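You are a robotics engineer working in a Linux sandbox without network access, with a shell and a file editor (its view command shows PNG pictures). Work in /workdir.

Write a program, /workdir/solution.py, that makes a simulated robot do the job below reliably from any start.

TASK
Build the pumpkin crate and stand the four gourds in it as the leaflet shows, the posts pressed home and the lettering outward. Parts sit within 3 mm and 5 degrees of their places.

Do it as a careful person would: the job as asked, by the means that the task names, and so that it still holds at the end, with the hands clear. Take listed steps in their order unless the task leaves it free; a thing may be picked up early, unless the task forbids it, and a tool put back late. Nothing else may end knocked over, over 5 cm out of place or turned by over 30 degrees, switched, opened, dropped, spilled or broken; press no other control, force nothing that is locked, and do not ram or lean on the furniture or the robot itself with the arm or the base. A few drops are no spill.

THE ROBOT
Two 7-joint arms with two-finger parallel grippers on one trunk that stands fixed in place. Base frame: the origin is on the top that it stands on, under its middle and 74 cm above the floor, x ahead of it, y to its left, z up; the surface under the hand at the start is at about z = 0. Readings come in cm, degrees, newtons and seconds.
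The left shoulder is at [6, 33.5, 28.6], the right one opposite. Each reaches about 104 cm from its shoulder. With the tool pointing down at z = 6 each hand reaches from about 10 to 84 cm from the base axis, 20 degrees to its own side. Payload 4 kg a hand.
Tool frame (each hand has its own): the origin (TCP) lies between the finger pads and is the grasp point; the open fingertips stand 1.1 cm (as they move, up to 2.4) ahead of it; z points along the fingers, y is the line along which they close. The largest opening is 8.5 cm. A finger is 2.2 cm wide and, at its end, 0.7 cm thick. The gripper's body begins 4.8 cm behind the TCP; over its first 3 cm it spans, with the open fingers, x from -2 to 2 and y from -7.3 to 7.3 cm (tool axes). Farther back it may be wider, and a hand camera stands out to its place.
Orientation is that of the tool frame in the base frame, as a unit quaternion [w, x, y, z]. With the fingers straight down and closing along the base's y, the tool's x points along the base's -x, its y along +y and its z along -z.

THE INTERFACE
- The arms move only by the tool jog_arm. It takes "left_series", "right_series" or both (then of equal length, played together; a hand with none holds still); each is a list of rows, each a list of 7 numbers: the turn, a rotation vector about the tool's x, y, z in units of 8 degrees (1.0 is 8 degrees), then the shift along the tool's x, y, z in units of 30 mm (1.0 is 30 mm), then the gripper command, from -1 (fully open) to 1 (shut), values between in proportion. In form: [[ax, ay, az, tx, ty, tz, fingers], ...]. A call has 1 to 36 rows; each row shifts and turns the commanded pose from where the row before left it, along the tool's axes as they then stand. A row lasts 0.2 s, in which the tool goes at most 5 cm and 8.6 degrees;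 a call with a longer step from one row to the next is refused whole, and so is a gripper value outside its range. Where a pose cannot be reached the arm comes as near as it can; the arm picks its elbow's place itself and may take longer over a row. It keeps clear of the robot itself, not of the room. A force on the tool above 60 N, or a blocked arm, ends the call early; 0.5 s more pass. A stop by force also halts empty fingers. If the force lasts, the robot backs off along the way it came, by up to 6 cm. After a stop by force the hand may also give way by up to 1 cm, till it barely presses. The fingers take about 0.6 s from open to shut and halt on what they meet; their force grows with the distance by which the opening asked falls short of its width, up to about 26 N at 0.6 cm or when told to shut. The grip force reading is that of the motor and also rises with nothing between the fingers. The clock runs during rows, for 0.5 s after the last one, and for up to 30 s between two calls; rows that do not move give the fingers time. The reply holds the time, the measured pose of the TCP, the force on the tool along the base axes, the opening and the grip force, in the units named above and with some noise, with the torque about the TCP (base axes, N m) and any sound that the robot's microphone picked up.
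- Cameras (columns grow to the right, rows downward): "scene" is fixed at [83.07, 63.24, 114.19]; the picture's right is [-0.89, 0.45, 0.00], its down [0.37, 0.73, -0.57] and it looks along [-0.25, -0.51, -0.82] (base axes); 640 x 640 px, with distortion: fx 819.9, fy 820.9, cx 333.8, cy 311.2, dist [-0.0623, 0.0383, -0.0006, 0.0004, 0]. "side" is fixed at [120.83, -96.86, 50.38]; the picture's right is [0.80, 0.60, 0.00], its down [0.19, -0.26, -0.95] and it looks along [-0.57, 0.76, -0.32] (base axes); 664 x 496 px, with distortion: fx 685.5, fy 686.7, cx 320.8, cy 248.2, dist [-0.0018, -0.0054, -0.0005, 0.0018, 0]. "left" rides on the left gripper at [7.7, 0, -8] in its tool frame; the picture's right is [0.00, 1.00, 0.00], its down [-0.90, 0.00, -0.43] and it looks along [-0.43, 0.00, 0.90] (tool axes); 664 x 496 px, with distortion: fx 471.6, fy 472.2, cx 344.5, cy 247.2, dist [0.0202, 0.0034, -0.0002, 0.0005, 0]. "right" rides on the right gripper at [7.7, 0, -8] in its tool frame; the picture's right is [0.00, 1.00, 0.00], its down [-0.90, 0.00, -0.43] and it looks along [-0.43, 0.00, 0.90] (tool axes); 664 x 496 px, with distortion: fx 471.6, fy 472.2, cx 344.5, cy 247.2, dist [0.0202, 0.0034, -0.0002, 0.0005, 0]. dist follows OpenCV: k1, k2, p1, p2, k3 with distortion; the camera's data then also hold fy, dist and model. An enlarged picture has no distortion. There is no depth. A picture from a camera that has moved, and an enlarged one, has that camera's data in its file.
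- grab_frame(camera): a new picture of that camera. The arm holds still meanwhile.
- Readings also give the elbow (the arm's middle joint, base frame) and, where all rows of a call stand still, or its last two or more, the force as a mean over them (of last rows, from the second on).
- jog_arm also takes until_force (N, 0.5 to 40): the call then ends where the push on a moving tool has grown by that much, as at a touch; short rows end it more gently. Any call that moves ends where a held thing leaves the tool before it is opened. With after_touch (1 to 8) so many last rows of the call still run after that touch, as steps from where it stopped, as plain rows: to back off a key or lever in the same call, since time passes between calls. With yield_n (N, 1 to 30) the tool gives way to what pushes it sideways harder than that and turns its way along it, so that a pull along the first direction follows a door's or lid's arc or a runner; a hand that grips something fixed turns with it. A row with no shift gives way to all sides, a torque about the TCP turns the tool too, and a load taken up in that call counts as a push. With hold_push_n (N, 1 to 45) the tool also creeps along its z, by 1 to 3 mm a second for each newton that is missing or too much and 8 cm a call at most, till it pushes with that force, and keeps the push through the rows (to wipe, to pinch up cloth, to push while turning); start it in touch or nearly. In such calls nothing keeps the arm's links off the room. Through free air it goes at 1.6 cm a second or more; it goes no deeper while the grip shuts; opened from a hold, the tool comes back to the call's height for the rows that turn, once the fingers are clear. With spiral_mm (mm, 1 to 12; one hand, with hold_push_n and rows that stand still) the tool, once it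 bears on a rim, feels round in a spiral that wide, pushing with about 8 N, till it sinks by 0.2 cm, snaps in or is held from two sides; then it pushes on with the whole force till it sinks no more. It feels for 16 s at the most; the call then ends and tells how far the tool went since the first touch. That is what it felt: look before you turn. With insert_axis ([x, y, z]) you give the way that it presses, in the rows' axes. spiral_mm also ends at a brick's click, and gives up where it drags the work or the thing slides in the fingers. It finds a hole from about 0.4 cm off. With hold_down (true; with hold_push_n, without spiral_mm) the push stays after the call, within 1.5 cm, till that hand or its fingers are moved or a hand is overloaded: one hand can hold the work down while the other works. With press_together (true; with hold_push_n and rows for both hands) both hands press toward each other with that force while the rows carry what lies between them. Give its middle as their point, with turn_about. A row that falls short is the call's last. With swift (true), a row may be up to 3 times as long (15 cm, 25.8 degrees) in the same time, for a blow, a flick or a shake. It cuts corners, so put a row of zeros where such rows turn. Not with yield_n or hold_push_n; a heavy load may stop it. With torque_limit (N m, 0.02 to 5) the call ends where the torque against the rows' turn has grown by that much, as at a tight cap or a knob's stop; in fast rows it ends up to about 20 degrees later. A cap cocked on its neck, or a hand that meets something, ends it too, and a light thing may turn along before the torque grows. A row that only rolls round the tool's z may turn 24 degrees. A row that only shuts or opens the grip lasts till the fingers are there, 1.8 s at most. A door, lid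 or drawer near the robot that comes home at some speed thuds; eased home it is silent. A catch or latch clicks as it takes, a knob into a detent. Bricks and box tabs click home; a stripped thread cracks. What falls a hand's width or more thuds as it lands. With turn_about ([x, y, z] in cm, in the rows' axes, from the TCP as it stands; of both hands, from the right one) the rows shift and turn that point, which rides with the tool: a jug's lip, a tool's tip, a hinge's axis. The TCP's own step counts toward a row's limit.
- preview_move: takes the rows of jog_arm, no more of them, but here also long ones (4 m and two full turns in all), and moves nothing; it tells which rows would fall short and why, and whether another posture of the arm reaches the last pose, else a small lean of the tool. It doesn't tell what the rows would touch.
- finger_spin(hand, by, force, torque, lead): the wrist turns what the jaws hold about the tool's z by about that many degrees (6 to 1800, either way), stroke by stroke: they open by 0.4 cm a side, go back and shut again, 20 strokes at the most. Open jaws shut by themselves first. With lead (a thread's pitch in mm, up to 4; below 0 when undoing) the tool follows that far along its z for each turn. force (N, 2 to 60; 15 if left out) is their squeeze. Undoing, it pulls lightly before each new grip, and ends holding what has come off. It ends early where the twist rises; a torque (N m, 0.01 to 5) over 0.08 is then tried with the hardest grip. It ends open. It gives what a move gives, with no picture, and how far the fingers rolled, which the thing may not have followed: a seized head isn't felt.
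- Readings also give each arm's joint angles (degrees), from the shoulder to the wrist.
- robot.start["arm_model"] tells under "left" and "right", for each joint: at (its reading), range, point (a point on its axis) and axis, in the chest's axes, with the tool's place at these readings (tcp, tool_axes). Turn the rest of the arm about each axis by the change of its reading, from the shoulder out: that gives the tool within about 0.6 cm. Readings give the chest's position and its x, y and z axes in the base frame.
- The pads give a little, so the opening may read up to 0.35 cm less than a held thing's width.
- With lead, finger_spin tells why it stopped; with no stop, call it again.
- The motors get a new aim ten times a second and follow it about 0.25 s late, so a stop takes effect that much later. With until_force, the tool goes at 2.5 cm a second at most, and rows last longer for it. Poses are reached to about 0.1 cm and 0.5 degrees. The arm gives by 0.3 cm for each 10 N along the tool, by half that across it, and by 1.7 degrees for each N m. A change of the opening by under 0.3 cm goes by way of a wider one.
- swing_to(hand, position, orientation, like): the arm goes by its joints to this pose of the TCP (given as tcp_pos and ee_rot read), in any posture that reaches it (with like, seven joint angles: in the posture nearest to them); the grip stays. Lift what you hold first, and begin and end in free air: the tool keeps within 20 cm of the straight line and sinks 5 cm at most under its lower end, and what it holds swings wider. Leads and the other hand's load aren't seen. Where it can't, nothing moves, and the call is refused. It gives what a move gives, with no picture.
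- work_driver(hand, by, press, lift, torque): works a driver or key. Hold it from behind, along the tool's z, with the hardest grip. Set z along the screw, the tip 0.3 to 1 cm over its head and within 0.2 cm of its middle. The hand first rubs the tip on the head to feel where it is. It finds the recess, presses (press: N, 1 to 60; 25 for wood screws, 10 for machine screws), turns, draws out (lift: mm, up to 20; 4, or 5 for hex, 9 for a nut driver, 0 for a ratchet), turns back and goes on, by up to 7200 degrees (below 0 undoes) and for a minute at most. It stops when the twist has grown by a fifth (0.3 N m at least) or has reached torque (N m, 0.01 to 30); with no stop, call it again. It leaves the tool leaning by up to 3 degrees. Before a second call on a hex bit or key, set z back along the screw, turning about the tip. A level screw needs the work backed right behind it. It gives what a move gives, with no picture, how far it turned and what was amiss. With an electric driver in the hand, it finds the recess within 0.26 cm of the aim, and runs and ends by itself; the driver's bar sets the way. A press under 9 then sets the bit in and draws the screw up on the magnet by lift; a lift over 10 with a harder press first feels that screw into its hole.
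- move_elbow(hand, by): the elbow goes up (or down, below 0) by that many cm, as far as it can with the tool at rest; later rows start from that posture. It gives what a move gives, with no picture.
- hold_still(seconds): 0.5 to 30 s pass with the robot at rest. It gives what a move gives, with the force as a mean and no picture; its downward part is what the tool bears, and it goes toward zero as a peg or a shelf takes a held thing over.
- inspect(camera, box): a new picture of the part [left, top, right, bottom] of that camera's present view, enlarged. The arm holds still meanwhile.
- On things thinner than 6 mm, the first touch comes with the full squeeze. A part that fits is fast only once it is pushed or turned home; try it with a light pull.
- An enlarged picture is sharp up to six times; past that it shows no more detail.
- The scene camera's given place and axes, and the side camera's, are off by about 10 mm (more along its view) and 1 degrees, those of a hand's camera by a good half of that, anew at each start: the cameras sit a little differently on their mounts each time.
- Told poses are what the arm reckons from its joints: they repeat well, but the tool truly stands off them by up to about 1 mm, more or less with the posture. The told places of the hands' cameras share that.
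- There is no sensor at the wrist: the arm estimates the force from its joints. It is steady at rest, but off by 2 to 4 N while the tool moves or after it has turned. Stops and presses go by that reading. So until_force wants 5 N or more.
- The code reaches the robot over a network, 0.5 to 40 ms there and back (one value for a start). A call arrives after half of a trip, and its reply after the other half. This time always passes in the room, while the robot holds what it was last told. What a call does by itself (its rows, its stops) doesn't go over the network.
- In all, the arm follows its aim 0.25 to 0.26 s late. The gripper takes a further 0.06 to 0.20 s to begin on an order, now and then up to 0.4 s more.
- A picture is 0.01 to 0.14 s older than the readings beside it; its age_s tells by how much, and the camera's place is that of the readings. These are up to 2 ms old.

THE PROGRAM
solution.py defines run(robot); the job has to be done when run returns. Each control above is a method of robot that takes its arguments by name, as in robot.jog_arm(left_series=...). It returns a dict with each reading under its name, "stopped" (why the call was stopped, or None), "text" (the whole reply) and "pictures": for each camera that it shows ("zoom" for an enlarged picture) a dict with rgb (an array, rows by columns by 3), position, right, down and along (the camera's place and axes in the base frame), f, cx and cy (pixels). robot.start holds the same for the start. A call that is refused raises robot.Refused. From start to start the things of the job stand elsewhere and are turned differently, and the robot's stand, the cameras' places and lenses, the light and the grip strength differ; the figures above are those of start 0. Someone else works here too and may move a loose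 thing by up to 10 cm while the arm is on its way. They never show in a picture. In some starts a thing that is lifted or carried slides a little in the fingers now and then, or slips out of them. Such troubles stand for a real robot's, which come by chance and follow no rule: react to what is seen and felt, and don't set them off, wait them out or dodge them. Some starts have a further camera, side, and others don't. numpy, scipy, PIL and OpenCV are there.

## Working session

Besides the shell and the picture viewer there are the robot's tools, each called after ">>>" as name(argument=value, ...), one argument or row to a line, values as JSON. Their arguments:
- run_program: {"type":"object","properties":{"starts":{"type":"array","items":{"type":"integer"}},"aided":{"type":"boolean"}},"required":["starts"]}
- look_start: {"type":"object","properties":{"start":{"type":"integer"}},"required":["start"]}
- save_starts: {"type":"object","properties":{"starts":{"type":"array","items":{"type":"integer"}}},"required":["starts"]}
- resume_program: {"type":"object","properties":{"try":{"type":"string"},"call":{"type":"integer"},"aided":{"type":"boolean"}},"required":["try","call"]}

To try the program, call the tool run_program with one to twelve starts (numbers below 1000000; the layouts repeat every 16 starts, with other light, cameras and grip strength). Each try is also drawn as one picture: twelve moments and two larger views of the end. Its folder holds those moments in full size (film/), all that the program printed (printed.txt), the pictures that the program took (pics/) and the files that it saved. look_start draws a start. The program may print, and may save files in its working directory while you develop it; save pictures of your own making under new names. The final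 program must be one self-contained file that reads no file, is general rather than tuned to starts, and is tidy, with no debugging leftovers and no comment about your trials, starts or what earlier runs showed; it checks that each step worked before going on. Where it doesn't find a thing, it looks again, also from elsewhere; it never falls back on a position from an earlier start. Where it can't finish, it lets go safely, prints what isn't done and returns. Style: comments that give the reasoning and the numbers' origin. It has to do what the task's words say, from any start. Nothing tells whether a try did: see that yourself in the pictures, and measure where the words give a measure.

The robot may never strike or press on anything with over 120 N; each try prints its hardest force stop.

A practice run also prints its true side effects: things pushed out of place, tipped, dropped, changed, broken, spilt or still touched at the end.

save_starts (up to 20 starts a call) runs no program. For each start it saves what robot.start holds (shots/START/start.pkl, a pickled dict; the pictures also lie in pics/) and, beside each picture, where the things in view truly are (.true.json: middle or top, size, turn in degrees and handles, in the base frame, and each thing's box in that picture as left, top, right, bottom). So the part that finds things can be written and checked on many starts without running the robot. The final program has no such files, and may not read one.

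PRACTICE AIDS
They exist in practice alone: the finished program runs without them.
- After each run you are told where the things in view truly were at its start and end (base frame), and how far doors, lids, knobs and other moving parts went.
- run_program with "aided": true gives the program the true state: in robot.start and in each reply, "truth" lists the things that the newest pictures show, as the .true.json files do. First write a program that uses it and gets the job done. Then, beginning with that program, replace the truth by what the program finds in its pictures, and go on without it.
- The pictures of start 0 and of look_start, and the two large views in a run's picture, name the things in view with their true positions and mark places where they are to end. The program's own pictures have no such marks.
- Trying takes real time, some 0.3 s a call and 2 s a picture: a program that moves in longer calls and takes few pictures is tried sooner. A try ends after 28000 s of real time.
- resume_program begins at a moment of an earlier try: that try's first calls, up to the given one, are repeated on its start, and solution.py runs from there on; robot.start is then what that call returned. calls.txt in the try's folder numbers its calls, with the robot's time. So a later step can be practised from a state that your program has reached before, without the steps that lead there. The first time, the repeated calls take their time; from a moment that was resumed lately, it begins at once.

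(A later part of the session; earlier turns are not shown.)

View /workdir/ends030c.png

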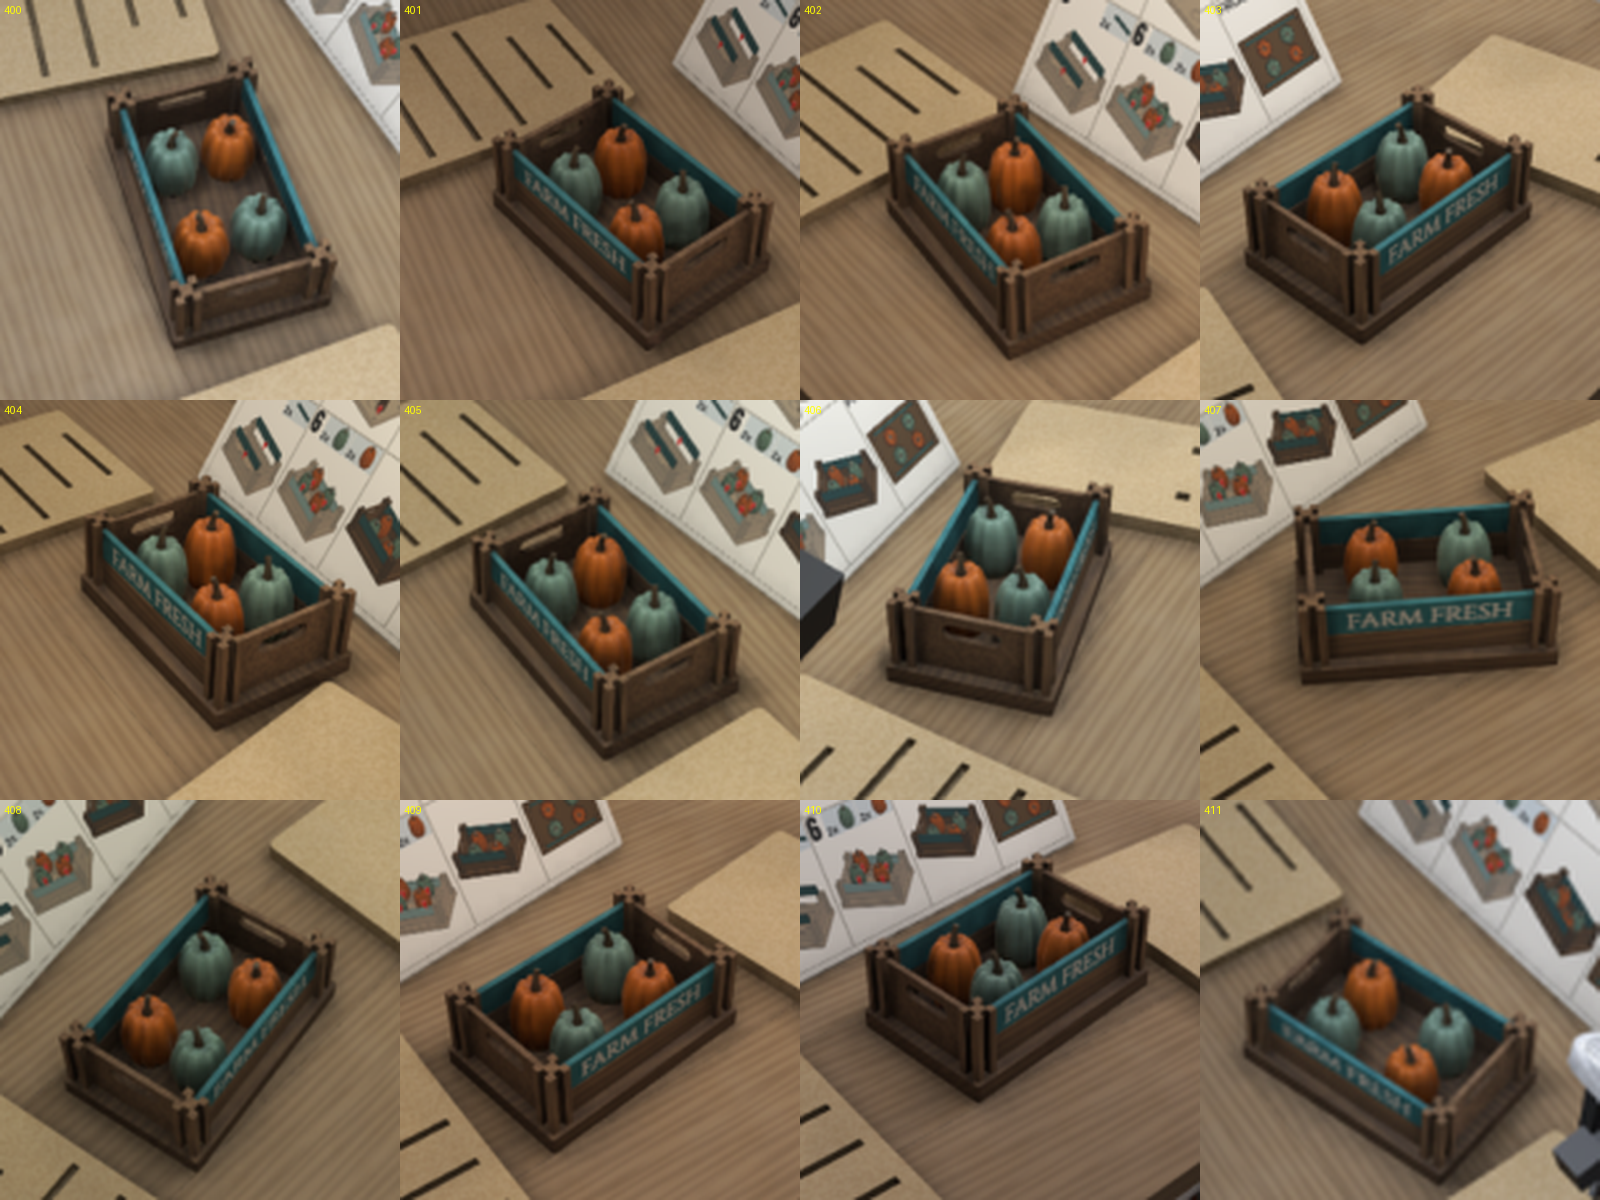

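```bash
cd /workdir && cmp solution.py runs/030_start400/solution.py && echo same && (python3 -m pyflakes solution.py 2>&1 | head); grep -n "print(" solution.py; grep -n -E "^import|^from" solution.py; sed -n 420,900p solution.py
```

```text
same
python3.13: No module named pyflakes
2273:                print(f"Setback: {trouble}")
2302:            print(f"Setback: the {part} is no longer in its place")
2313:        print("Done: the crate is built and the gourds stand in it.")
2316:        print(f"Not done: {trouble}. Not in place: {', '.join(missing)}.")
2320:            print(f"The hands could not be cleared: {trouble}")
10:import copy
11:import functools
12:import itertools
14:import cv2
15:import numpy as np
16:from scipy import fft, ndimage
17:from scipy.optimize import least_squares
18:from scipy.spatial.transform import Rotation
    def tint(self, colour):
        """For each pixel how far it has this colour: 0 for wood, 1 for the paint."""
        light = np.log(cv2.GaussianBlur(self.rgb, (0, 0), 1.0) + 6)
        chroma = light[..., [0, 2]] - light[..., [1]]
        # Wood fills most of every picture, so it is the reference against colour casts.
        bright = light.mean(2) > np.percentile(light.mean(2), 40)
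        chroma -= np.median(chroma[bright], axis=0)
        paint = np.array(PAINTS[colour])
        along = chroma @ paint / (paint @ paint)
        aside = np.abs(chroma @ (paint[::-1] * [1, -1])) / (paint @ paint)
        return (along - np.maximum(aside - 0.3, 0)).astype(np.float32)

    def silhouette(self, colour, shrink):
        """A smaller view that shows this colour dark and all else light."""
        small = copy.copy(self)
        light = 220 - 170 * np.clip((self.tint(colour) - 0.25) / 0.5, 0, 1)
        light = cv2.resize(light, None, fx=1 / shrink, fy=1 / shrink, interpolation=cv2.INTER_AREA)
        small.rgb = np.dstack([cv2.GaussianBlur(light, (0, 0), 0.7)] * 3)
        small.size = np.array(light.shape[::-1])
        small.focal, small.centre = self.focal / shrink, (self.centre + 0.5) / shrink - 0.5
        return small

    def hidden(self, points, things):
        hidden = np.zeros(len(points), bool)
        for shape, T in list(things) + self.in_front:
            hidden |= shape.hides(T, self.eye, points)
        return hidden


class Outline:
    """The edge points of a shape that a view should show, and how strong an edge
    the picture has at each distance across them."""

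    STEP = 0.5  # pixels between the readings across an edge

    def __init__(self, view, shape, T, others, reach):
        e = shape.edges_from(apply(inv(T), view.eye))
        point, tangent, face1, face2, rim = e[:, :3], e[:, 3:6], e[:, 6:9], e[:, 9:12], e[:, 12] > 0
        ray = unit(point - apply(inv(T), view.eye))
        facing1, facing2 = -(ray * face1).sum(1), -(ray * face2).sum(1)
        across = unit(np.cross(tangent, ray))
        across *= np.sign((across * np.where(rim[:, None], -face2, face1 + face2)).sum(1))[:, None]
        # Where a face is seen nearly edge on, its two edges merge; keep the outer one.
        crease = ~rim & (np.minimum(facing1, facing2) > 0)
        keep = np.where(rim, facing1, np.maximum(facing1, facing2)) > 0.02
        keep &= ~crease | (np.minimum(facing1, facing2) > 0.2)
        # A rounded edge shows its outline where the ray grazes the rounding.
        bulge = np.where(crease[:, None], unit(face1 + face2), across)
        inward = (face1 + face2) / np.maximum(1 + (face1 * face2).sum(1, keepdims=True), 1)
        rounded = point + ~rim[:, None] * shape.bevel * (bulge - inward)
        clear = apply(T, point + 0.03 * np.where(rim[:, None], face1, face1 + face2))
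        keep &= ~view.hidden(clear, [(shape, T)])
        depth = np.linalg.norm(clear - view.eye, axis=1, keepdims=True)
        aside = 2.5 * depth / view.focal[0] * (across @ T[:3, :3].T)
        for side in (1, -1):
            keep &= ~view.hidden(clear + side * aside, others)
        at = view.project(apply(T, rounded))
        along = view.project(apply(T, rounded + 0.1 * tangent)) - at
        # An edge that points at the camera has no length in the picture.
        keep &= view.inside(at) & (np.linalg.norm(along, axis=1) > 0.02 * view.focal[0] / depth[:, 0])
        self.view, self.count = view, int(keep.sum())
        self.points, self.at, self.crease = rounded[keep], at[keep], crease[keep] & shape.faint_creases
        if not self.count:
            return
        along = unit(along[keep])
        self.normal = along[:, ::-1] * [1, -1]
        outward = view.project(apply(T, self.points + 0.05 * across[keep])) - self.at
        self.normal *= np.sign((self.normal * outward).sum(1))[:, None]
        self.offsets = np.arange(-reach - 1, reach + 1.01, self.STEP)
        grid = (self.at[:, None, None] + self.offsets[:, None, None] * self.normal[:, None, None]
                + np.array([-1.2, 0, 1.2])[:, None] * along[:, None, None])
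        profile = view.sample(grid).mean(2)
        change = profile[:, 4:] - profile[:, :-4]
        level = (profile[:, 4:] + profile[:, :-4]).mean(2) / 2 + 15
        self.offsets = self.offsets[2:-2]
        self.slope = np.where(rim[keep, None], np.maximum(change.mean(2), 0), np.sqrt((change ** 2).mean(2)))
        contrast = self.slope / level
        # Grain and noise change the brightness by up to about 5 % over 2 px.
        self.strength = contrast ** 2 / (contrast ** 2 + 0.1 ** 2)

    def misses(self, T, camera=None):
        """How far each point lies across its edge, in pixels, with the shape at T."""
        camera = self.view.camera if camera is None else camera
        return ((self.view.pixels(apply(inv(camera) @ T, self.points)) - self.at) * self.normal).sum(1)

    def peaks(self):
        """For each point the offset of the likeliest edge, and its weight."""
        s = self.slope
        top = np.zeros(s.shape, bool)
        top[:, 1:-1] = (s[:, 1:-1] >= s[:, :-2]) & (s[:, 1:-1] > s[:, 2:])
        nearness = 1 / (1 + (self.offsets / self.offsets[-1]) ** 2)
        best = np.clip((top * s * nearness).argmax(1), 1, s.shape[1] - 2)
        rows = np.arange(self.count)
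        a, b, c = s[rows, best - 1], s[rows, best], s[rows, best + 1]
        fraction = np.clip(0.5 * (a - c) / np.minimum(a - 2 * b + c, -1e-6), -1, 1)
        weight = top[rows, best] * self.strength[rows, best] * np.where(self.crease, 0.3, 1.0)
        return self.offsets[best] + self.STEP * fraction, weight


class Fit:
    """A pose found in pictures, with the share and the number of the expected edge
    points that were there."""

    def __init__(self, T, share=0.0, count=0, outlines=()):
        self.T, self.share, self.count, self.outlines = T, share, count, outlines

    def good(self, share=0.5, count=30):
        return self.share >= share and self.count >= count


def best_of(fits):
    return max(fits, key=lambda found: found.count * found.share)


def slopes(outlines, T, free):
    """Pixels across each edge point for a unit step in each free direction."""
    steps = 0.01 * np.eye(6)[free]
    return np.column_stack([np.concatenate([o.misses(T @ twist(d)) - o.misses(T) for o in outlines])
                            for d in steps]) / 0.01


def outlines_of(views, shape, T, others, reach):
    found = [Outline(view, shape, T, others, reach) for view in views]
    return [o for o in found if o.count]


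def capture(views, shape, T, span, others=()):
    """The best of a grid of poses within +-span (at most three of the six
    directions) of T. Summing over all points first keeps grain, shadows and
    neighbouring edges from leading the fine fit astray."""
    span = np.array(span, float)
    free = np.flatnonzero(span)
    outlines = outlines_of(views, shape, T, others, 1)
    if not outlines:
        return T
    swing = np.abs(slopes(outlines, T, free)) * span[free]
    reach = int(np.clip(np.percentile(swing.sum(1), 95) + 2, 3, 60))
    outlines = outlines_of(views, shape, T, others, reach)
    rate = slopes(outlines, T, free).astype(np.float32)
    strength = np.vstack([o.strength * np.where(o.crease, 0.5, 1.0)[:, None] for o in outlines])
    axes = [np.linspace(-s, s, 2 * int(np.clip(px / 1.2, 2, 14)) + 1)
            for s, px in zip(span[free], np.percentile(swing, 90, axis=0))]
    grid = np.stack(np.meshgrid(*axes), -1).reshape(-1, len(free)).astype(np.float32)
    column = np.rint((grid @ rate.T + reach) / Outline.STEP).astype(np.int32)
    score = strength[np.arange(len(rate)), np.clip(column, 0, strength.shape[1] - 1)].mean(1)
    step = np.zeros(6)
    step[free] = grid[np.argmax(score - 0.01 * ((grid / span[free]) ** 2).sum(1))]
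    return T @ twist(step)


def refine(views, shape, T, sigma, others=(), prior=None):
    """Robust least squares on the edge points. sigma says how far the pose may
    stray from the prior in each of its six directions; 0 locks a direction."""
    sigma = np.array(sigma, float)
    free = np.flatnonzero(sigma)
    prior = T if prior is None else prior
    for reach, scale in ((4, 1.5), (3, 0.8), (2, 0.5), (2, 0.4)):
        outlines = outlines_of(views, shape, T, others, reach)
        if sum(o.count for o in outlines) < 8:
            return Fit(T)
        offset, weight = map(np.concatenate, zip(*[o.peaks() for o in outlines]))
        rate = slopes(outlines, T, free)
        strayed = untwist(inv(prior) @ T)[free]
        step = np.zeros(len(free))
        for _ in range(6):
            miss = offset - rate @ step
            # Neighbouring points err alike, so each counts as one of 1 px error.
            w = weight / (1 + (miss / scale) ** 2)
            stiffness = rate.T @ (rate * w[:, None]) + np.diag(sigma[free] ** -2)
            step = np.linalg.solve(stiffness, rate.T @ (w * offset) - strayed / sigma[free] ** 2)
        T = T @ twist(step @ np.eye(6)[free])
    sharp = ~np.concatenate([o.crease for o in outlines])
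    there = (np.abs(miss) < 1.0) & (weight > 0.25) & sharp
    return Fit(T, there.sum() / max(sharp.sum(), 1), int(there.sum()), outlines)


def fit(views, shape, T, span, sigma, others=()):
    """A shape's pose near T, coarse to fine; others are the things that may hide it."""
    start = T
    for shrink in (1.0, 0.35):
        start = capture(views, shape, start, shrink * np.array(span), others)
    return refine(views, shape, start, sigma, others, prior=T)


def search_flat(view, shape, height, region, yaws):
    """Find a thing that lies flat by its rims alone, anywhere in region (x0, x1,
    y0, y1): lay the picture out as a map at the rims' height and correlate its
    brightness slopes with those expected. Returns the best pose."""
    cell = 0.2
    rims = shape.edges[shape.edges[:, 12] > 0]
    half = int(np.linalg.norm(rims[:, :2], axis=1).max() / cell) + 2
    xs, ys = (np.arange(low - half * cell, high + half * cell, cell) for low, high in (region[:2], region[2:]))
    ground = np.stack([*np.meshgrid(xs, ys), np.full((len(ys), len(xs)), height)], -1)
    at = view.project(ground)
    seen = view.inside(at) & ~view.hidden(ground.reshape(-1, 3), ()).reshape(at.shape[:2])
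    grey = np.log(cv2.GaussianBlur(view.rgb.mean(2), (0, 0), 0.9) + 15)
    slope = np.array(np.gradient(cv2.GaussianBlur(view.sample(at, grey), (0, 0), 0.8))[::-1])
    slope *= cv2.erode(seen.astype(np.uint8), np.ones((5, 5)))
    # Strong edges count no more than clear ones: 3 % a cell is more than grain.
    slope /= np.linalg.norm(slope, axis=0) + 0.03
    size = [fft.next_fast_len(n, True) for n in seen.shape]
    spectrum = fft.rfft2(slope.astype(np.float32), size)
    best = (-np.inf, None)
    for yaw in yaws:
        turn = pose(yaw=yaw)
        cells = np.rint(apply(turn, rims[:, :3])[:, :2] / cell).astype(int)
        pattern = np.zeros((*size, 2), np.float32)
        np.add.at(pattern, (-cells[:, 1], -cells[:, 0]), -apply(turn, rims[:, 9:12])[:, :2])
        score = fft.irfft2((spectrum * fft.rfft2(pattern.transpose(2, 0, 1))).sum(0), size)
        score = score[half:len(ys) - half, half:len(xs) - half]
        j, i = np.unravel_index(score.argmax(), score.shape)
        if score[j, i] > best[0]:
            best = (score[j, i], pose((xs[half + i], ys[half + j], height), yaw))
    return best[1]


def gourd_spots(view, colour, level, allowed):
    """The middles of the gourds of this colour. The picture is laid out as a map at the
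    level of their waists; allowed(points) says where to look."""
    cell = 0.25
    xs, ys = np.arange(25, 75, cell), np.arange(-50, 55, cell)
    ground = np.stack([*np.meshgrid(xs, ys), np.full((len(ys), len(xs)), level)], -1)
    at = view.project(ground)
    # Grey things, such as the fingers, come to half of the green paint's tint.
    painted = view.inside(at) & allowed(ground) & (view.sample(at, view.tint(colour)) > 0.7)
    cover = cv2.GaussianBlur(painted.astype(np.float32), (0, 0), 1.3 / cell)
    spots = []
    # A whole gourd covers 0.8 of that blur, half of one 0.55.
    while cover.max() > 0.5 and len(spots) < 4:
        spot = ground[np.unravel_index(cover.argmax(), cover.shape)]
        cover[np.linalg.norm(ground - spot, axis=-1) < 4.2] = 0
        spots.append(spot)
    return spots


def calibrate(views, poses, shape):
    """The camera's true place on its mount, from views of one thing that lies
    flat and still; poses are its free fits in each view. Returns the fix, the
    thing's pose and the worst view's mean miss in pixels."""
    data = []
    for view, T in zip(views, poses):
        outline = Outline(view, shape, T, (), 2)
        data.append((outline, *outline.peaks()))
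    first = pose((*poses[0][:2, 3], FLOOR_TOP), heading(poses[0]))

    def misses(x):
        T, fix = first @ pose((x[6], x[7], 0), x[8]), twist(x[:6])
        return [(o.misses(T, o.view.told @ fix) - offset) * np.sqrt(weight) for o, offset, weight in data]

    def all_misses(x):
        return np.concatenate(misses(x) + [0.5 * x[:6]])  # the mount is within 1 cm and 1 degree or so

    x = least_squares(all_misses, np.zeros(9), loss="soft_l1").x
    x = least_squares(all_misses, x, loss="cauchy", f_scale=0.5).x
    worst = max(np.abs(m).sum() / np.sqrt(d[2]).sum() for m, d in zip(misses(x), data))
    return twist(x[:6]), first @ pose((x[6], x[7], 0), x[8]), worst


# ---------------------------------------------------------------- searching for a fallen part


class EdgeMap:
    """The straight edges in a view: as a list of end points, and as maps of how
    near each pixel is to an edge of each direction."""

    DIRECTIONS = 16

    def __init__(self, view):
        self.view = view
        # In red, the teal paint stands out from the wood as well as shade does.
        red = cv2.GaussianBlur(view.rgb[..., 0], (0, 0), 0.6)
        self.light = np.log(red + 15)
        red = np.clip(255 * (red / np.percentile(red, 99)) ** 0.7, 0, 255).astype(np.uint8)
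        self.ends = cv2.createLineSegmentDetector(quant=1.2).detect(red)[0].reshape(-1, 2, 2).astype(float)
        columns, rows = np.meshgrid(*(np.arange(0, n, 4) for n in view.size))
        beyond_fingers = view.eye + 20 * view.rays(np.c_[columns.ravel(), rows.ravel()])
        covered = view.hidden(beyond_fingers, ()).reshape(rows.shape)
        self.open = ~ndimage.binary_dilation(covered, iterations=2)
        sides = self.sides()
        clear = (self.lengths() > 7) & (np.abs(self.steps(sides).mean(1)) > 0.04)  # above the noise
        self.keep(clear & self.shows(sides).all(2).any(1))

    def keep(self, chosen):
        self.ends = self.ends[chosen]

    def lengths(self):
        return np.linalg.norm(self.ends[:, 1] - self.ends[:, 0], axis=1)

    def sides(self):
        """Pairs of pixels along each edge, one on either side of it."""
        across = 1.7 * unit(self.ends[:, 1:] - self.ends[:, :1])[..., ::-1] * [1, -1]
        along = along_lines(self.ends, 8)[:, 1:-1]
        return np.stack([along + across, along - across], 2)

    def steps(self, sides):
        """The relative change of brightness within each pair."""
        return self.view.sample(sides, self.light) @ [1, -1]

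    def shows(self, pixels):
        x, y = np.moveaxis(np.clip(pixels, 0, self.view.size - 1).astype(int) // 4, -1, 0)
        return self.view.inside(pixels) & self.open[y, x]

    def explained(self, maps, relief):
        """Which edges are grain, shadows or marks on the known things: laid on the relief,
        they show in the other pictures too, and no worse than a plate's thickness higher."""
        sides, eye = self.sides(), self.view.eye
        ground = relief.hits(eye, self.view.rays(sides)).reshape(*sides.shape[:3], 3)
        own, likeness = self.steps(sides).mean(1, keepdims=True), []
        for points in (ground, ground + (eye - ground) * THICKNESS / (eye - ground)[..., 2:]):
            total, seen = 0, 1e-3
            for other in set(maps) - {self}:
                at = other.view.project(points)
                shown = other.shows(at).all(2)
                total += np.clip((shown * other.steps(at) / own).mean(1), 0, 0.9 * shown.mean(1))
                seen += shown.mean(1)
            likeness.append(total / seen)
        on_leaflet = (ground[..., 0] < LEAFLET_FOOT).all((1, 2))
        return on_leaflet | (likeness[0] > np.maximum(0.55, likeness[1] - 0.05))

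    def direction(self, way):
        return np.arctan2(way[..., 1], way[..., 0]) / np.pi * self.DIRECTIONS

    def draw(self):
        """Make the maps; they fade out 2.5 px from an edge."""
        self.maps = np.zeros((self.DIRECTIONS, *self.view.size[::-1]), np.float32)
        direction = self.direction(self.ends[:, 1] - self.ends[:, 0])
        strong = np.abs(self.steps(self.sides()).mean(1)) > 0.12  # more than grain
        for k in range(self.DIRECTIONS):
            near = np.abs(wrap(direction - k, self.DIRECTIONS)) <= 1
            for edges, worth in ((near, 0.7), (near & strong, 1.0)):
                blank = np.ones(self.maps.shape[1:], np.uint8)
                cv2.polylines(blank, list(np.rint(self.ends[edges]).astype(np.int32)), False, 0)
                distance = np.minimum(cv2.distanceTransform(blank, cv2.DIST_L2, 3), 99)
                self.maps[k] = np.maximum(self.maps[k], worth / (1 + (distance / 2.5) ** 2) ** 1.5)

    def support(self, points, tangents):
        """How well the picture bears out edge points in the room: above 0 for, below 0
        against, 0 for those that are out of sight or seen end on."""
        at = self.view.project(points)
        way = self.view.project(points + tangents) - at
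        x, y = np.moveaxis(np.rint(np.clip(at, 0, self.view.size - 1)).astype(int), -1, 0)
        weight = self.shows(at) * np.minimum(np.linalg.norm(way, axis=-1) / 10, 1)
        return weight * (self.maps[np.rint(self.direction(way)).astype(int) % self.DIRECTIONS, y, x] - 0.25)


def along_lines(lines, count=10):
    return lines[:, :1] + np.linspace(0, 1, count)[:, None] * (lines[:, 1:] - lines[:, :1])


def line_support(lines, maps):
    return sum(m.support(along_lines(lines), (lines[:, 1:] - lines[:, :1]) / 2).mean(1) for m in maps)


def lift_edges(own, maps):
    """Each long edge of one picture as a line in the room: it is crossed with the edges
    of the other pictures, and the crossing that all of them bear out best is kept.
    Returns the edges' numbers and the lines' end points."""
    numbers, lines = [], []
    long = np.flatnonzero(own.lengths() > 14)
    rays = own.view.rays(own.ends[long]).reshape(-1, 2, 3)
    for other in maps:
        if other is own:
            continue
        theirs = other.view.rays(other.ends[other.lengths() > 14]).reshape(-1, 2, 3)
        planes = unit(np.cross(theirs[:, 0], theirs[:, 1]))
        cut = np.einsum("aex,bx->abe", rays, planes)
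        a, b = np.nonzero((np.abs(cut) > 0.08).all(-1))  # flatter cuts tell no depth
        depth = (planes[b] @ (other.view.eye - own.view.eye))[:, None] / cut[a, b]
        ends = own.view.eye + rays[a] * depth[..., None]
        middle = unit(ends.mean(1) - other.view.eye)
        overlap = (middle[:, None] * theirs[b]).sum(-1).min(1) > (theirs[b, 0] * theirs[b, 1]).sum(-1)
        keep = overlap & ((ends[..., 2] > -0.4) & (ends[..., 2] < 16)).all(1)
        numbers.append(long[a[keep]])
        lines.append(ends[keep])
    numbers, lines = np.concatenate(numbers), np.concatenate(lines)
    order = np.argsort(-line_support(lines, maps))
    best = order[np.unique(numbers[order], return_index=True)[1]]
    return numbers[best], lines[best]


def poses_on_line(line, edges, step):
    """The poses that lay one of a shape's edges, given by their ends, along the line,
    rolled about it from level in steps of so many degrees."""
    def frame(a, b):
        x, y, _ = b - a
        return pose((a + b) / 2, np.degrees(np.arctan2(y, x)), slant(unit(b - a)) - 90)

    rolls = np.array([pose(roll=angle) for angle in range(0, 360, step)])
    poses = []
    for ends, (a, b) in itertools.product((line, line[::-1]), np.array(edges, float)):
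        play = max(np.linalg.norm(b - a) - np.linalg.norm(line[1] - line[0]), 0) / 2 + 0.3
        start, back = frame(*ends), inv(frame(a, b))
        poses += [start @ pose((x, 0, 0)) @ rolls @ back for x in np.linspace(-play, play, int(play / 0.18) + 2)]
    return np.concatenate(poses)


def search_edges(views, shape, long_edges, things):
    """The likeliest poses of a straight-edged part that may lie anywhere and any way up.
    Edges that belong to the known things are left out."""
    maps = [EdgeMap(view) for view in views]
    exact, relief = Relief(things, 0), Relief(things, 0.5)
    for own in maps:
        own.keep(~own.explained(maps, exact))
        own.draw()
    found = []
    for own, (numbers, lines) in zip(maps, [lift_edges(own, maps) for own in maps]):
        known = (relief.over(along_lines(lines)) < 0.3).mean(1) > 0.7
        own.keep(~np.isin(np.arange(len(own.ends)), numbers[known]))
        own.draw()
        found.append(lines[~known])
    lines = np.concatenate(found)
    # A line's own picture gives it a support of up to 0.75, so only what is over that counts.
    lengths = np.linalg.norm(lines[:, 1] - lines[:, 0], axis=1)
    worth = np.maximum(line_support(lines, maps) - 0.8, 0) * lengths.clip(0, 8)
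    edges = shape.edges[np.linspace(0, len(shape.edges) - 1, 80).astype(int)]
    chosen = []
    while len(chosen) < 14 and (worth > 0).any():
        line = lines[worth.argmax()]
        worth[np.linalg.norm(np.cross(lines - line[0], unit(line[1] - line[0])), axis=-1).max(1) < 0.4] = 0
        chosen.append(line)

    def likeliest(poses):
        turns = poses[:, :3, :3].transpose(0, 2, 1)
        points, tangents, face1, face2 = (edges[:, k:k + 3] @ turns for k in (0, 3, 6, 9))
        points += poses[:, None, :3, 3]
        shows = (exact.over(points) > -0.3) * np.where((face1 + face2)[..., 2] > -0.5, 1, 0.3)
        score = -10.0 * (points[..., 2] < -0.3).sum(1)
        for m in maps:
            facing = np.maximum(*(((m.view.eye - points) * face).sum(-1) for face in (face1, face2))) > 0
            score += (m.support(points, tangents) * facing * shows).sum(1)
        return score.max(), poses[score.argmax()]

    def improved(T):
        """A short edge gives its direction only roughly, so poses round about are tried."""
        for size in (1, 1, 0.6, 0.6, 0.3):
            steps = size * scatter.normal(size=(120, 6)) * [0.3, 0.3, 0.4, 6, 5, 3]
            score, T = likeliest(np.array([T] + [T @ about(middle, twist(step)) for step in steps]))
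        return score, T

    scatter, middle = np.random.default_rng(0), edges[:, :3].mean(0)
    # Stray edges can pass for those of a tilted part, so level poses get their own turn.
    tilted = [improved(likeliest(poses_on_line(line, long_edges, 10))[1]) for line in chosen]
    level = [likeliest(poses_on_line(line, long_edges, 90)) for line in chosen]
    best = [pair for found in (tilted, level) for pair in sorted(found, key=lambda pair: -pair[0])[:4]]
    return [T for score, T in best if score > 0]


def search_gourd(views, colour, middle, others, relief):
    """Poses to try for a gourd that may stand or lie anywhere near middle: its waist is
    where all views show its colour and no known thing is."""
    cell = 0.6
    across = np.arange(-24, 24, cell)
    grid = np.stack(np.meshgrid(middle[0] + across, middle[1] + across, np.arange(-4, 16, cell)), -1)
    points = grid.reshape(len(grid), -1, 3)
    seen, painted = [], []
    for view in views:
        at = view.project(points)
        seen.append(view.inside(at).ravel())
        painted.append(seen[-1] & (view.sample(at, view.tint(colour)) > 0.65).ravel())
    points = points.reshape(-1, 3)
    solid = np.sum(painted, 0) >= 2
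    left, votes = np.flatnonzero(solid), 0
    for view, inside, paint in zip(views, seen, painted):
        clear = inside[left] & ~view.hidden(points[left], others)
        solid[left[clear & ~paint[left]]] = False
        votes += clear
    solid[left[votes < 2]] = False
    cover = ndimage.gaussian_filter(solid.reshape(grid.shape[:3]).astype(np.float32), 1.5 / cell)
    cover[relief.over(grid) < 1.5] = 0
    if cover.max() < 0.25:
        return []
    waist = grid[np.unravel_index(cover.argmax(), cover.shape)]
    turns = [(0, 0)] + [(yaw, 45) for yaw in range(0, 360, 60)] + [(yaw, 90) for yaw in range(0, 180, 30)]
    return [pose(waist, yaw, pitch) @ pose(-GourdShape.WAIST * UP) for yaw, pitch in turns]


def fit_fallen(views, shape, T, others, nudges=()):
    """Fit all six directions. Edges that run side by side are easily mistaken for each
    other, so the fit is begun again after each of the nudges."""
    def settle(T):
        for _ in range(2):
```

```bash
cd /workdir && sed -n 900,1380p solution.py
```

```text
        for _ in range(2):
            found = refine(views, shape.upper(T), T, [1, 1, 1, 10, 10, 10], others)
            T = found.T
        return found

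    found = settle(T)
    for nudge in nudges:
        found = best_of([found, settle(found.T @ nudge)])
    return found


# ---------------------------------------------------------------- arms

# The hand camera in the tool's frame, as given; calibration finds the rest.
MOUNT = pose((7.69, 0, -8.055), pitch=-25.5) @ pose(yaw=90)
# From the arm model: shoulder to elbow, elbow to wrist, wrist to TCP; and shoulder to
# wrist with the elbow 2 cm short of fully bent and of straight.
UPPER_ARM, FOREARM, HAND_LENGTH = 42.1, 31.4, 31.0
NEAREST, REACH = 27.0, 71.5
# A wall runs along the table's right edge, 60 cm or more from the robot's middle. The
# wrist is 5 cm thick about its middle, and the open hand 7.3 cm.
RIGHTMOST = -52.0
# A swing may sink by 5 cm and the camera hang 10.5 cm under the TCP; gourds reach 10.1.
SWING_HEIGHT = 27.0


class Trouble(Exception):
    """A step didn't work; the message says what was seen or felt."""


def hand_pose(at, yaw=0.0, lean=0.0):
    """Fingers down, the camera toward heading yaw; lean tips the fingers that way."""
    return pose(at, yaw) @ pose(pitch=-lean) @ pose(roll=180)


def at_height(T, z):
    return shifted(T, (0, 0, z - T[2, 3]))


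def backed(T, distance):
    """The tool's pose drawn back along its fingers."""
    return T @ pose((0, 0, -distance))


def aimed(T, point, target):
    """The tool's pose shifted so that this point of the camera's frame is at the target."""
    return shifted(T, target - apply(T @ MOUNT, point))


class Arm:
    """One arm, moved by poses of its tool: `T` is the measured one, `aim` the commanded one."""

    def __init__(self, robot, side):
        self.robot, self.side = robot, side
        self.sign = 1 if side == "left" else -1
        self.shoulder = apply(pose(robot.start["chest position"]), (6, 33.5 * self.sign, 0))
        self.fingers = -1.0
        self.fix = np.eye(4)
        self.read(robot.start)
        self.aim = self.T

    def read(self, reply):
        w, x, y, z = reply[self.side + "_ee_rot"]
        self.T = pose(reply[self.side + "_tcp_pos"])
        self.T[:3, :3] = Rotation.from_quat([x, y, z, w]).as_matrix()
        self.opening = reply[self.side + "_grip_width"]
        self.elbow = np.array(reply[self.side + "_elbow"], float)
        self.stopped, self.heard = reply.get("stopped"), reply.get("heard") or ""

    def angles(self, T):
        """T's heading, and its tilt from fingers-down as a rotation vector that turns with
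        the heading. The wrist's range is a turn centred 35 degrees toward the other arm."""
        tilt = unit(np.cross(-UP, T[:3, 2])) * slant(-T[:3, 2])
        yaw = wrap(heading(twist(np.r_[0, 0, 0, -tilt]) @ T) + 35 * self.sign) - 35 * self.sign
        return np.r_[yaw, apply(pose(yaw=-yaw), tilt)]

    def rows(self, goals, step, turn=8.0):
        """Rows along straight lines through the goals, turning the way the wrist is free to."""
        rows, last = [], self.aim
        for start, goal in zip((self.aim, *goals), goals):
            first, way = self.angles(start), goal[:3, 3] - start[:3, 3]
            change = self.angles(goal) - first
            if gap(start, goal)[1] < 20:
                change[0] = wrap(change[0])
            angle = abs(change[0]) + np.linalg.norm(change[1:])
            count = int(max(1, np.ceil(np.linalg.norm(way) / step - 1e-3), np.ceil(angle / turn)))
            for t in np.arange(1, count + 1) / count:
                yaw, *tilt = first + t * change
                T = pose(start[:3, 3] + t * way, yaw) @ twist(np.r_[0, 0, 0, tilt]) @ pose(roll=180)
                d = untwist(inv(last) @ T)
                rows.append([*(d[3:] / 8).tolist(), *(d[:3] / 3).tolist(), self.fingers])
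                last = T
        return rows

    def still(self, count):
        return [[0.0] * 6 + [self.fingers]] * count

    def play(self, rows, goal, **options):
        """Rows add up from the commanded pose, which `aim` keeps track of."""
        for first in range(0, len(rows), 36):
            self.read(self.robot.jog_arm(**{self.side + "_series": rows[first:first + 36]}, **options))
            if self.stopped:
                break
        self.aim = self.T if self.stopped else goal
        return not self.stopped

    def move(self, *goals, step=4.0, settle=3, **options):
        """Returns whether the move ran to its end."""
        return self.play(self.rows(goals, step) + self.still(settle), goals[-1], **options)

    def go(self, *goals, **options):
        """A move through free air that has to arrive."""
        for _ in range(2):
            self.move(*goals, **options)
            distance, angle = gap(self.T, goals[-1])
            arrived = distance < 0.3 and angle < 1.0
            # A light touch, true or misjudged, does no harm once the tool is there.
            if self.stopped and not (arrived and "until_force" in options):
                raise Trouble(f"the {self.side} arm was {self.stopped}")
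            if arrived:
                return
            self.aim, goals = self.T, goals[-1:]
        if distance > 0.6 or angle > 2.0:
            raise Trouble(f"the {self.side} arm fell {distance:.1f} cm and {angle:.0f} degrees short")

    def wrist(self, T):
        """From the shoulder to the wrist, with the tool at T."""
        return apply(T, (0, 0, -HAND_LENGTH)) - self.shoulder

    def in_range(self, T):
        wrist = self.wrist(T)
        return NEAREST < np.linalg.norm(wrist) < REACH and min(T[1, 3], (self.shoulder + wrist)[1]) > RIGHTMOST

    def reaches(self, *goals):
        """Whether all joints can follow, from the present posture."""
        rows = self.rows(goals, 5, 15)  # long enough that any move fits into one call
        return "in reach" in self.robot.preview_move(**{self.side + "_series": rows})["text"]

    def ceiling(self, T):
        """The greatest height at which the arm still reaches this pose."""
        wrist = self.wrist(T)
        return T[2, 3] - wrist[2] + np.sqrt(max(REACH ** 2 - wrist[:2] @ wrist[:2], 0))

    def above(self, T, height):
        """T raised to that height, as far as the arm reaches."""
        return at_height(T, max(T[2, 3], min(height, self.ceiling(T))))

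    def within_reach(self, T):
        """T, drawn level toward the shoulder as far as the arm's reach asks."""
        wrist = self.wrist(T)
        excess = np.linalg.norm(wrist[:2]) - np.sqrt(max(REACH ** 2 - wrist[2] ** 2, 0))
        return shifted(T, -max(excess, 0) * unit(wrist * (1, 1, 0)))

    def raise_elbow(self):
        """Turns of the hand swing the elbow sideways bit by bit, toward the room."""
        axis = unit(self.wrist(self.T))
        out = unit(np.cross(axis, np.cross(self.elbow - self.shoulder, axis)))
        if out @ unit(UP - axis * axis[2]) < np.cos(np.radians(28)):
            self.read(self.robot.move_elbow(hand=self.side, by=30))

    def travel(self, goal, height, step=4.0):
        """Up to that height, across, and down to the goal."""
        up, over = self.above(self.aim, height), self.above(goal, height)
        yaws = self.angles(up)[0], self.angles(goal)[0]
        if abs(yaws[1] - yaws[0]) > 110:
            middle = pose((up[:3, 3] + over[:3, 3]) / 2, np.mean(yaws)) @ pose(roll=180)
            self.go(up, middle, step=step)
            self.raise_elbow()
            up = middle
        self.go(up, over, goal, step=step)
        self.raise_elbow()

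    def posture(self, T):
        """The joint angles for T with the elbow straight above the line from shoulder to wrist.
        The arm's links roll and bend in turn; the left arm's rolls count the other way."""
        wrist = self.wrist(T)
        distance = np.clip(np.linalg.norm(wrist), NEAREST, REACH)

        def corner(a, b, opposite):
            return np.degrees(np.arccos((a * a + b * b - opposite * opposite) / (2 * a * b)))

        azimuth = np.degrees(np.arctan2(wrist[1], wrist[0]))
        shoulder = slant(unit(wrist)) - corner(UPPER_ARM, distance, FOREARM)
        elbow = 180 - corner(UPPER_ARM, FOREARM, distance)
        rest = inv(pose(yaw=azimuth, pitch=shoulder + elbow)) @ T
        roll, bend, spin = Rotation.from_matrix(rest[:3, :3]).as_euler("ZYZ", degrees=True)
        if abs(roll) > 150:  # the same direction, with the wrist bent the other way
            roll, bend, spin = wrap(roll + 180), -bend, spin + 180
        return [-self.sign * azimuth, shoulder, 0, elbow, self.sign * roll, bend, self.sign * wrap(spin - 180)]

    def swing(self, goal):
        """Go by the joints, for large changes of the hand's direction. Returns whether
        there was a way."""
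        x, y, z, w = Rotation.from_matrix(goal[:3, :3]).as_quat().tolist()
        try:
            self.read(self.robot.swing_to(hand=self.side, position=goal[:3, 3].tolist(),
                                          orientation=[w, x, y, z], like=list(map(float, self.posture(goal)))))
        except self.robot.Refused:
            return False
        self.aim = self.T
        if self.stopped:
            raise Trouble(f"the {self.side} arm was {self.stopped}")
        self.raise_elbow()
        return True

    def get_to(self, goal):
        """High through the air to a pose of any direction; returns whether there was a way."""
        if self.swing(goal):
            return True
        # A wrist that is turned far round may have to unwind first.
        if abs(self.angles(self.aim)[0]) > 90 and self.swing(hand_pose(self.aim[:3, 3])) and self.swing(goal):
            return True
        if not self.reaches(goal):
            return False
        self.travel(goal, goal[2, 3])
        return True

    def park(self):
        """Out of the other arm's way, in the usual posture. The shoulder can also point the
        upper arm with its first joint half a turn round, next to that joint's limit. From
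        there the way back leads through a pose with the upper arm upright."""
        if self.aim[2, 3] < SWING_HEIGHT - 5:
            self.move(self.above(self.aim, SWING_HEIGHT - 5))
        rest = hand_pose((52, 48 * self.sign, 32), 0, 10)
        if not self.swing(rest):
            self.get_to(hand_pose((42, 44 * self.sign, 33), 0, 10))
            if not self.get_to(rest):
                raise Trouble(f"the {self.side} arm found no way to its resting place")

    def align(self, goal, points, tolerance):
        """Bring these points of the tool's frame to within tolerance, sideways, of
        where they are at the goal. The joints stick against steps under 0.7 mm
        or 0.4 degrees, so each correction goes by way of a detour."""
        if gap(self.aim, goal)[0] > 0.3:
            self.go(goal, step=1)
        for attempt in range(10):
            miss = np.linalg.norm((apply(goal, points) - apply(self.T, points))[:, :2], axis=1).max()
            if miss < tolerance * (1 + 0.1 * attempt):
                break
            # Part of the miss is chance, which it would be wrong to correct in full.
            error = untwist(inv(self.T) @ goal) * (1.0 if attempt == 0 else 0.6)
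            aim = self.aim @ twist(error)
            if not self.move(shifted(aim @ pose(yaw=2.5), (0, 0, 0.5)), aim):
                raise Trouble(f"the {self.side} arm was {self.stopped}")
        self.aim = goal  # from here on, steps count from where the tool is

    def grip(self, opening):
        self.fingers = float(np.clip(1 - opening / 4.25, -1, 1))
        self.play(self.still(1), self.aim)

    def look(self):
        """The picture's axes are finer than the orientation reading, and the TCP
        reading is what moves are measured by, so the view takes one of each."""
        view = View(self.robot.grab_frame(camera=self.side)["pictures"][self.side])
        view.tool = view.told @ inv(MOUNT)
        view.tool[:3, 3] = self.T[:3, 3]
        view.told = view.tool @ MOUNT
        view.camera = view.told @ self.fix
        view.in_front = [(finger_shape(self.opening), view.tool)]
        return view


# ---------------------------------------------------------------- what stands where


class Kind:
    """What the parts of one kind share. Heights count from the part's origin: it reaches
    from -below to top, and the TCP holds it at grasp. mark shows which way is up."""

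    def __init__(self, name, shape, length, width, top, grasp, period, mark=None, below=0.0):
        self.name, self.shape, self.mark, self.period = name, shape, mark, period
        self.half, self.width, self.top, self.below, self.grasp = length / 2, width, top, below, grasp
        self.plate = width == THICKNESS
        self.opening = width + 1.9  # wide enough for what the cameras may be off by
        self.middle = np.array([0, 0, top / 2 if self.plate else POST_HEIGHT / 2])
        self.flip = about(self.middle, pose(roll=180))


# The fingertips reach up to 2.4 cm past the TCP. These grasps keep them clear of the
# slat under a lettered one, and the palm clear of a gourd's stem.
POST = Kind("post", post_shape(), POST_WIDTH, POST_WIDTH, POST_HEIGHT, 6.0, 90,
            peg_shape(TENON_WIDTH, -TENON_LENGTH, 0), TENON_LENGTH)
PANEL = Kind("end panel", plate_shape(10.4, 6), 10.4, THICKNESS, 6, 4.4, 180, handle_shape())
SLAT = Kind("slat", plate_shape(18.4, 3), 18.4, THICKNESS, 3, 3.6, 180)
GOURD = Kind("gourd", GourdShape(), 4.7, 4.7, 8.3, 4.6, 0, peg_shape(0.55, 7.0, 8.2))


class Part:
    """One part of the kit; home is its pose in its board's hole or slot."""

    def __init__(self, kind, board, home, colour=None):
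        self.kind, self.board, self.home, self.colour = kind, board, home, colour
        self.T = None        # where it was last known to be
        self.place = None    # its pose on the crate's floor, once it is in
        self.letters = 0     # on a lettered slat, the sign of y on the lettered face
        self.hand = None     # the arm that carries it
        self.span = None     # the width between that arm's pads
        self.held = None     # its pose in that tool's frame
        self.gripped = self.first_seen = None  # that pose on gripping: as known, as seen
        self.tried = []      # where the tool has gone to take or drag it after a fall

    def tries(self, tool):
        """How often the tool has been near this pose before: what failed is likely to fail again."""
        return sum(distance < 1.5 and angle < 15 for distance, angle in (gap(tool, T) for T in self.tried))

    def __str__(self):
        return f"{self.colour or ''} {self.kind.name}".strip()


class Board:
    """A board that the kit's parts come on, and the arm that serves it."""

    def __init__(self, arm, width, thickness):
        self.arm, self.width, self.thickness = arm, width, thickness
        self.shape = board_shape(width, thickness)
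        self.T = None


def turned(T, period, toward):
    """The same pose of a part with this symmetry, its heading nearest to `toward`."""
    turn = wrap(toward - heading(T))
    return T @ pose(yaw=period * round(turn / period) if period else turn)


def upright(T):
    return pose(T[:3, 3], heading(T))


class Bench:
    """Where everything is, and how the hand cameras find that out."""

    def __init__(self, robot):
        self.left, self.right = Arm(robot, "left"), Arm(robot, "right")
        self.floor = None
        self.boards = posts, slats = Board(self.left, 19, 1.8), Board(self.right, 21.5, 1.5)
        # The boards' holes and slots (1 cm deep). Plates are taken from the open side first.
        self.parts = [Part(POST, posts, pose((x, y, 0))) for x in (5.5, 12) for y in (-4.5, 4.5)]
        self.parts += [Part(PANEL, slats, pose((x, 0, -1), 90)) for x in (-7.5, -12.5)]
        self.parts += [Part(SLAT, slats, pose((x, 0, -1), 90)) for x in (12.5, 7.5, 2.5, -2.5)]
        self.parts += [Part(GOURD, posts, None, colour) for colour in ("orange", "green") * 2]

    def waiting(self, kind, colour=None):
        return [p for p in self.parts if p.kind is kind and p.colour == colour and p.place is None]

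    def placed(self, kind=None):
        return [p for p in self.parts if p.place is not None and kind in (None, p.kind)]

    def others(self, *but):
        """Shapes and poses of the parts and boards that stand about."""
        things = [(p.kind.shape, p.T) for p in self.parts if p not in but and p.hand is None]
        things += [(b.shape, b.T) for b in self.boards if b not in but]
        return [(shape, T) for shape, T in things if T is not None]

    def surroundings(self, part):
        return self.others(part) + [(floor_shape(()), self.floor), (leaflet_shape(), np.eye(4))]

    def ground(self, point):
        """The height of the board, or else the table, under this point."""
        return max(b.thickness * (np.abs(apply(inv(b.T), point)[:2]) < (BOARD_LENGTH / 2, b.width / 2)).all()
                   for b in self.boards if b.T is not None)

    def look(self, arm):
        view = arm.look()
        view.in_front += [(p.kind.shape, view.tool @ p.held) for p in self.parts if p.hand is arm]
        return view

    def overviews(self, arm, *places):
        """Pictures straight down from these places of the TCP, as long as more are wanted."""
        for at in places:
            arm.travel(hand_pose(at, 0, 25), 22)
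            yield self.look(arm)

    # ------------------------------------------------------------ the crate

    def crate_shape(self):
        posts = self.placed(POST)
        shape = floor_shape([s for s in SOCKETS if all(np.linalg.norm(p.place[:2, 3] - s) > 1 for p in posts)])
        for post in posts:
            shape.add(POST.shape, post.place)
        return shape

    def set_floor(self, T):
        self.floor = T
        for part in self.placed():
            part.T = T @ part.place

    def fit_crate(self, views, span=0.5, but=None):
        """The crate stands loose, so its place is brought up to date before each use."""
        found = fit(views, self.crate_shape(), self.floor, [span, span, 0, 0, 0, 3 * span], [1, 1, 0, 0, 0, 3],
                    self.others(but, *self.placed(POST)))
        # In flat light a third of its edges fade; a wrong place explains under 0.4 of them.
        if found.good(0.45, 40):
            self.set_floor(found.T)
        return found.good(0.45, 40)

    def search_crate(self, view, region, yaws):
        """The best fit for the crate in this region. The floor's sockets and seats are looked for
        at several levels, since an uncalibrated camera may be 3 cm off along its view. Later
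        on, gourds cover them, but the walls' dark outline shows."""
        shape, free = self.crate_shape(), [1, 1, 1, 1, 1, 3]
        searches = [(shape, 0, level, 0.4) for level in (0, 1, -1, 2, -2, 3, -3)]
        if self.placed(SLAT):
            searches[1:] = [(Shape().rim(rectangle(*(2 * np.array(SOCKETS[0]) + THICKNESS))), PANEL.top, 0, 1.4)]
        found = Fit(self.floor)
        for marks, height, level, span in searches:
            T = search_flat(view, marks, FLOOR_TOP + level + height, region, yaws) @ pose(-height * UP)
            if self.floor is not None:
                T = turned(T, 180, heading(self.floor))
            inside = [(p.kind.shape, T @ p.place) for p in self.placed() if p.kind is not POST]
            others = self.others(*self.placed()) + inside
            found = best_of([found, fit([view], shape, T, [span, span, 0, 0, 0, 5 * span], free, others)])
            if found.good(0.85, 60):
                break
        return found

    def find_crate(self, arm):
        """Search all the table between the boards."""
        for view in self.overviews(arm, (48, 14 * arm.sign, 35), (42, 0, 35), (52, 0, 30)):
            found = self.search_crate(view, (28, 64, -24, 24), np.arange(0, 180, 2))
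            if found.good(0.6, 60):
                return self.set_floor(at_height(upright(found.T), FLOOR_TOP))
        raise Trouble("the crate's floor was not found")

    def calibrate(self, arm):
        """The camera's place on its mount, from five views of the bare floor at different
        heights and headings."""
        shape = floor_shape(SOCKETS)
        spots = ((-80, 20, 4, 0), (0, 14, 1, 0), (0, 22, 4, -6), (0, 22, 4, 6), (80, 20, 4, 0))
        for _ in range(3):
            self.find_crate(arm)
            (x, y), yaws = self.floor[:2, 3], heading(self.floor) + np.arange(-6, 7, 2)
            views, good = [], []
            for yaw, z, out, aside in spots[::-arm.sign]:
                arm.go(hand_pose(apply(pose((x, y, z), yaw), (out, aside, 0)), yaw))
                view = arm.look()
                found = self.search_crate(view, (x - 5, x + 5, y - 5, y + 5), yaws)
                views.append(view)
                good += [(view, found.T)] * int(found.good(0.6))
            if len(good) < 4:
                continue
            fix, T, _ = calibrate(*zip(*good), shape)
            for view in views:
                view.camera = view.told @ fix
            poses = [refine([view], shape, T, [1, 1, 1, 1, 1, 3]).T for view in views]
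            fix, T, worst = calibrate(views, poses, shape)
            if worst < 1.0:
                arm.fix = fix
                return self.set_floor(T)
        raise Trouble(f"the {arm.side} hand's camera could not be calibrated")

    # ------------------------------------------------------------ the boards

    def board_views(self, board):
        sign = board.arm.sign
        return self.overviews(board.arm, (50, 29 * sign, 35), (44, 22 * sign, 38), (52, 36 * sign, 35))

    def find_board(self, board, but=None):
        """The rim gives the board's place roughly, as slots and the table's edge run beside
        its ends. The parts in it settle that, and which way round it lies."""
        on_it = [p for p in self.parts if p.board is board and p.place is None and p is not but]
        shape = copy.deepcopy(board.shape)
        for part in on_it:
            if part.kind is not GOURD:
                shape.add(part.kind.shape, part.home)
        region = (32, 66, *sorted((10 * board.arm.sign, 50 * board.arm.sign)))
        views, starts = [], [] if board.T is None else [board.T]
        for view in self.board_views(board):
            views.append(view)
            for yaws in (np.arange(-44, 46, 2), np.arange(46, 136, 2)):
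                T = search_flat(view, board.shape, board.thickness, region, yaws)
                ways = [T, T @ pose(yaw=180)] if board.T is None else [turned(T, 180, heading(board.T))]
                starts += [way @ pose((2.2 * k, 0, 0)) for way in ways for k in range(-3, 4)]
            found = best_of(fit(views, shape, T, [1.2, 0.5, 0, 0, 0, 2], [2, 1, 0, 0, 0, 3]) for T in starts)
            # Off by one slot, five of the six plates still match: 0.6 of the edges, against 0.9.
            if found.good(0.75, 80):
                break
            starts = [found.T]
        # A fallen part may hide or tilt the others; less will do if the board hasn't moved.
        unmoved = board.T is not None and gap(found.T, board.T)[0] < 0.5
        if not found.good(0.35 if unmoved else 0.6, 80):
            raise Trouble(f"the board on the {board.arm.side} was not found")
```

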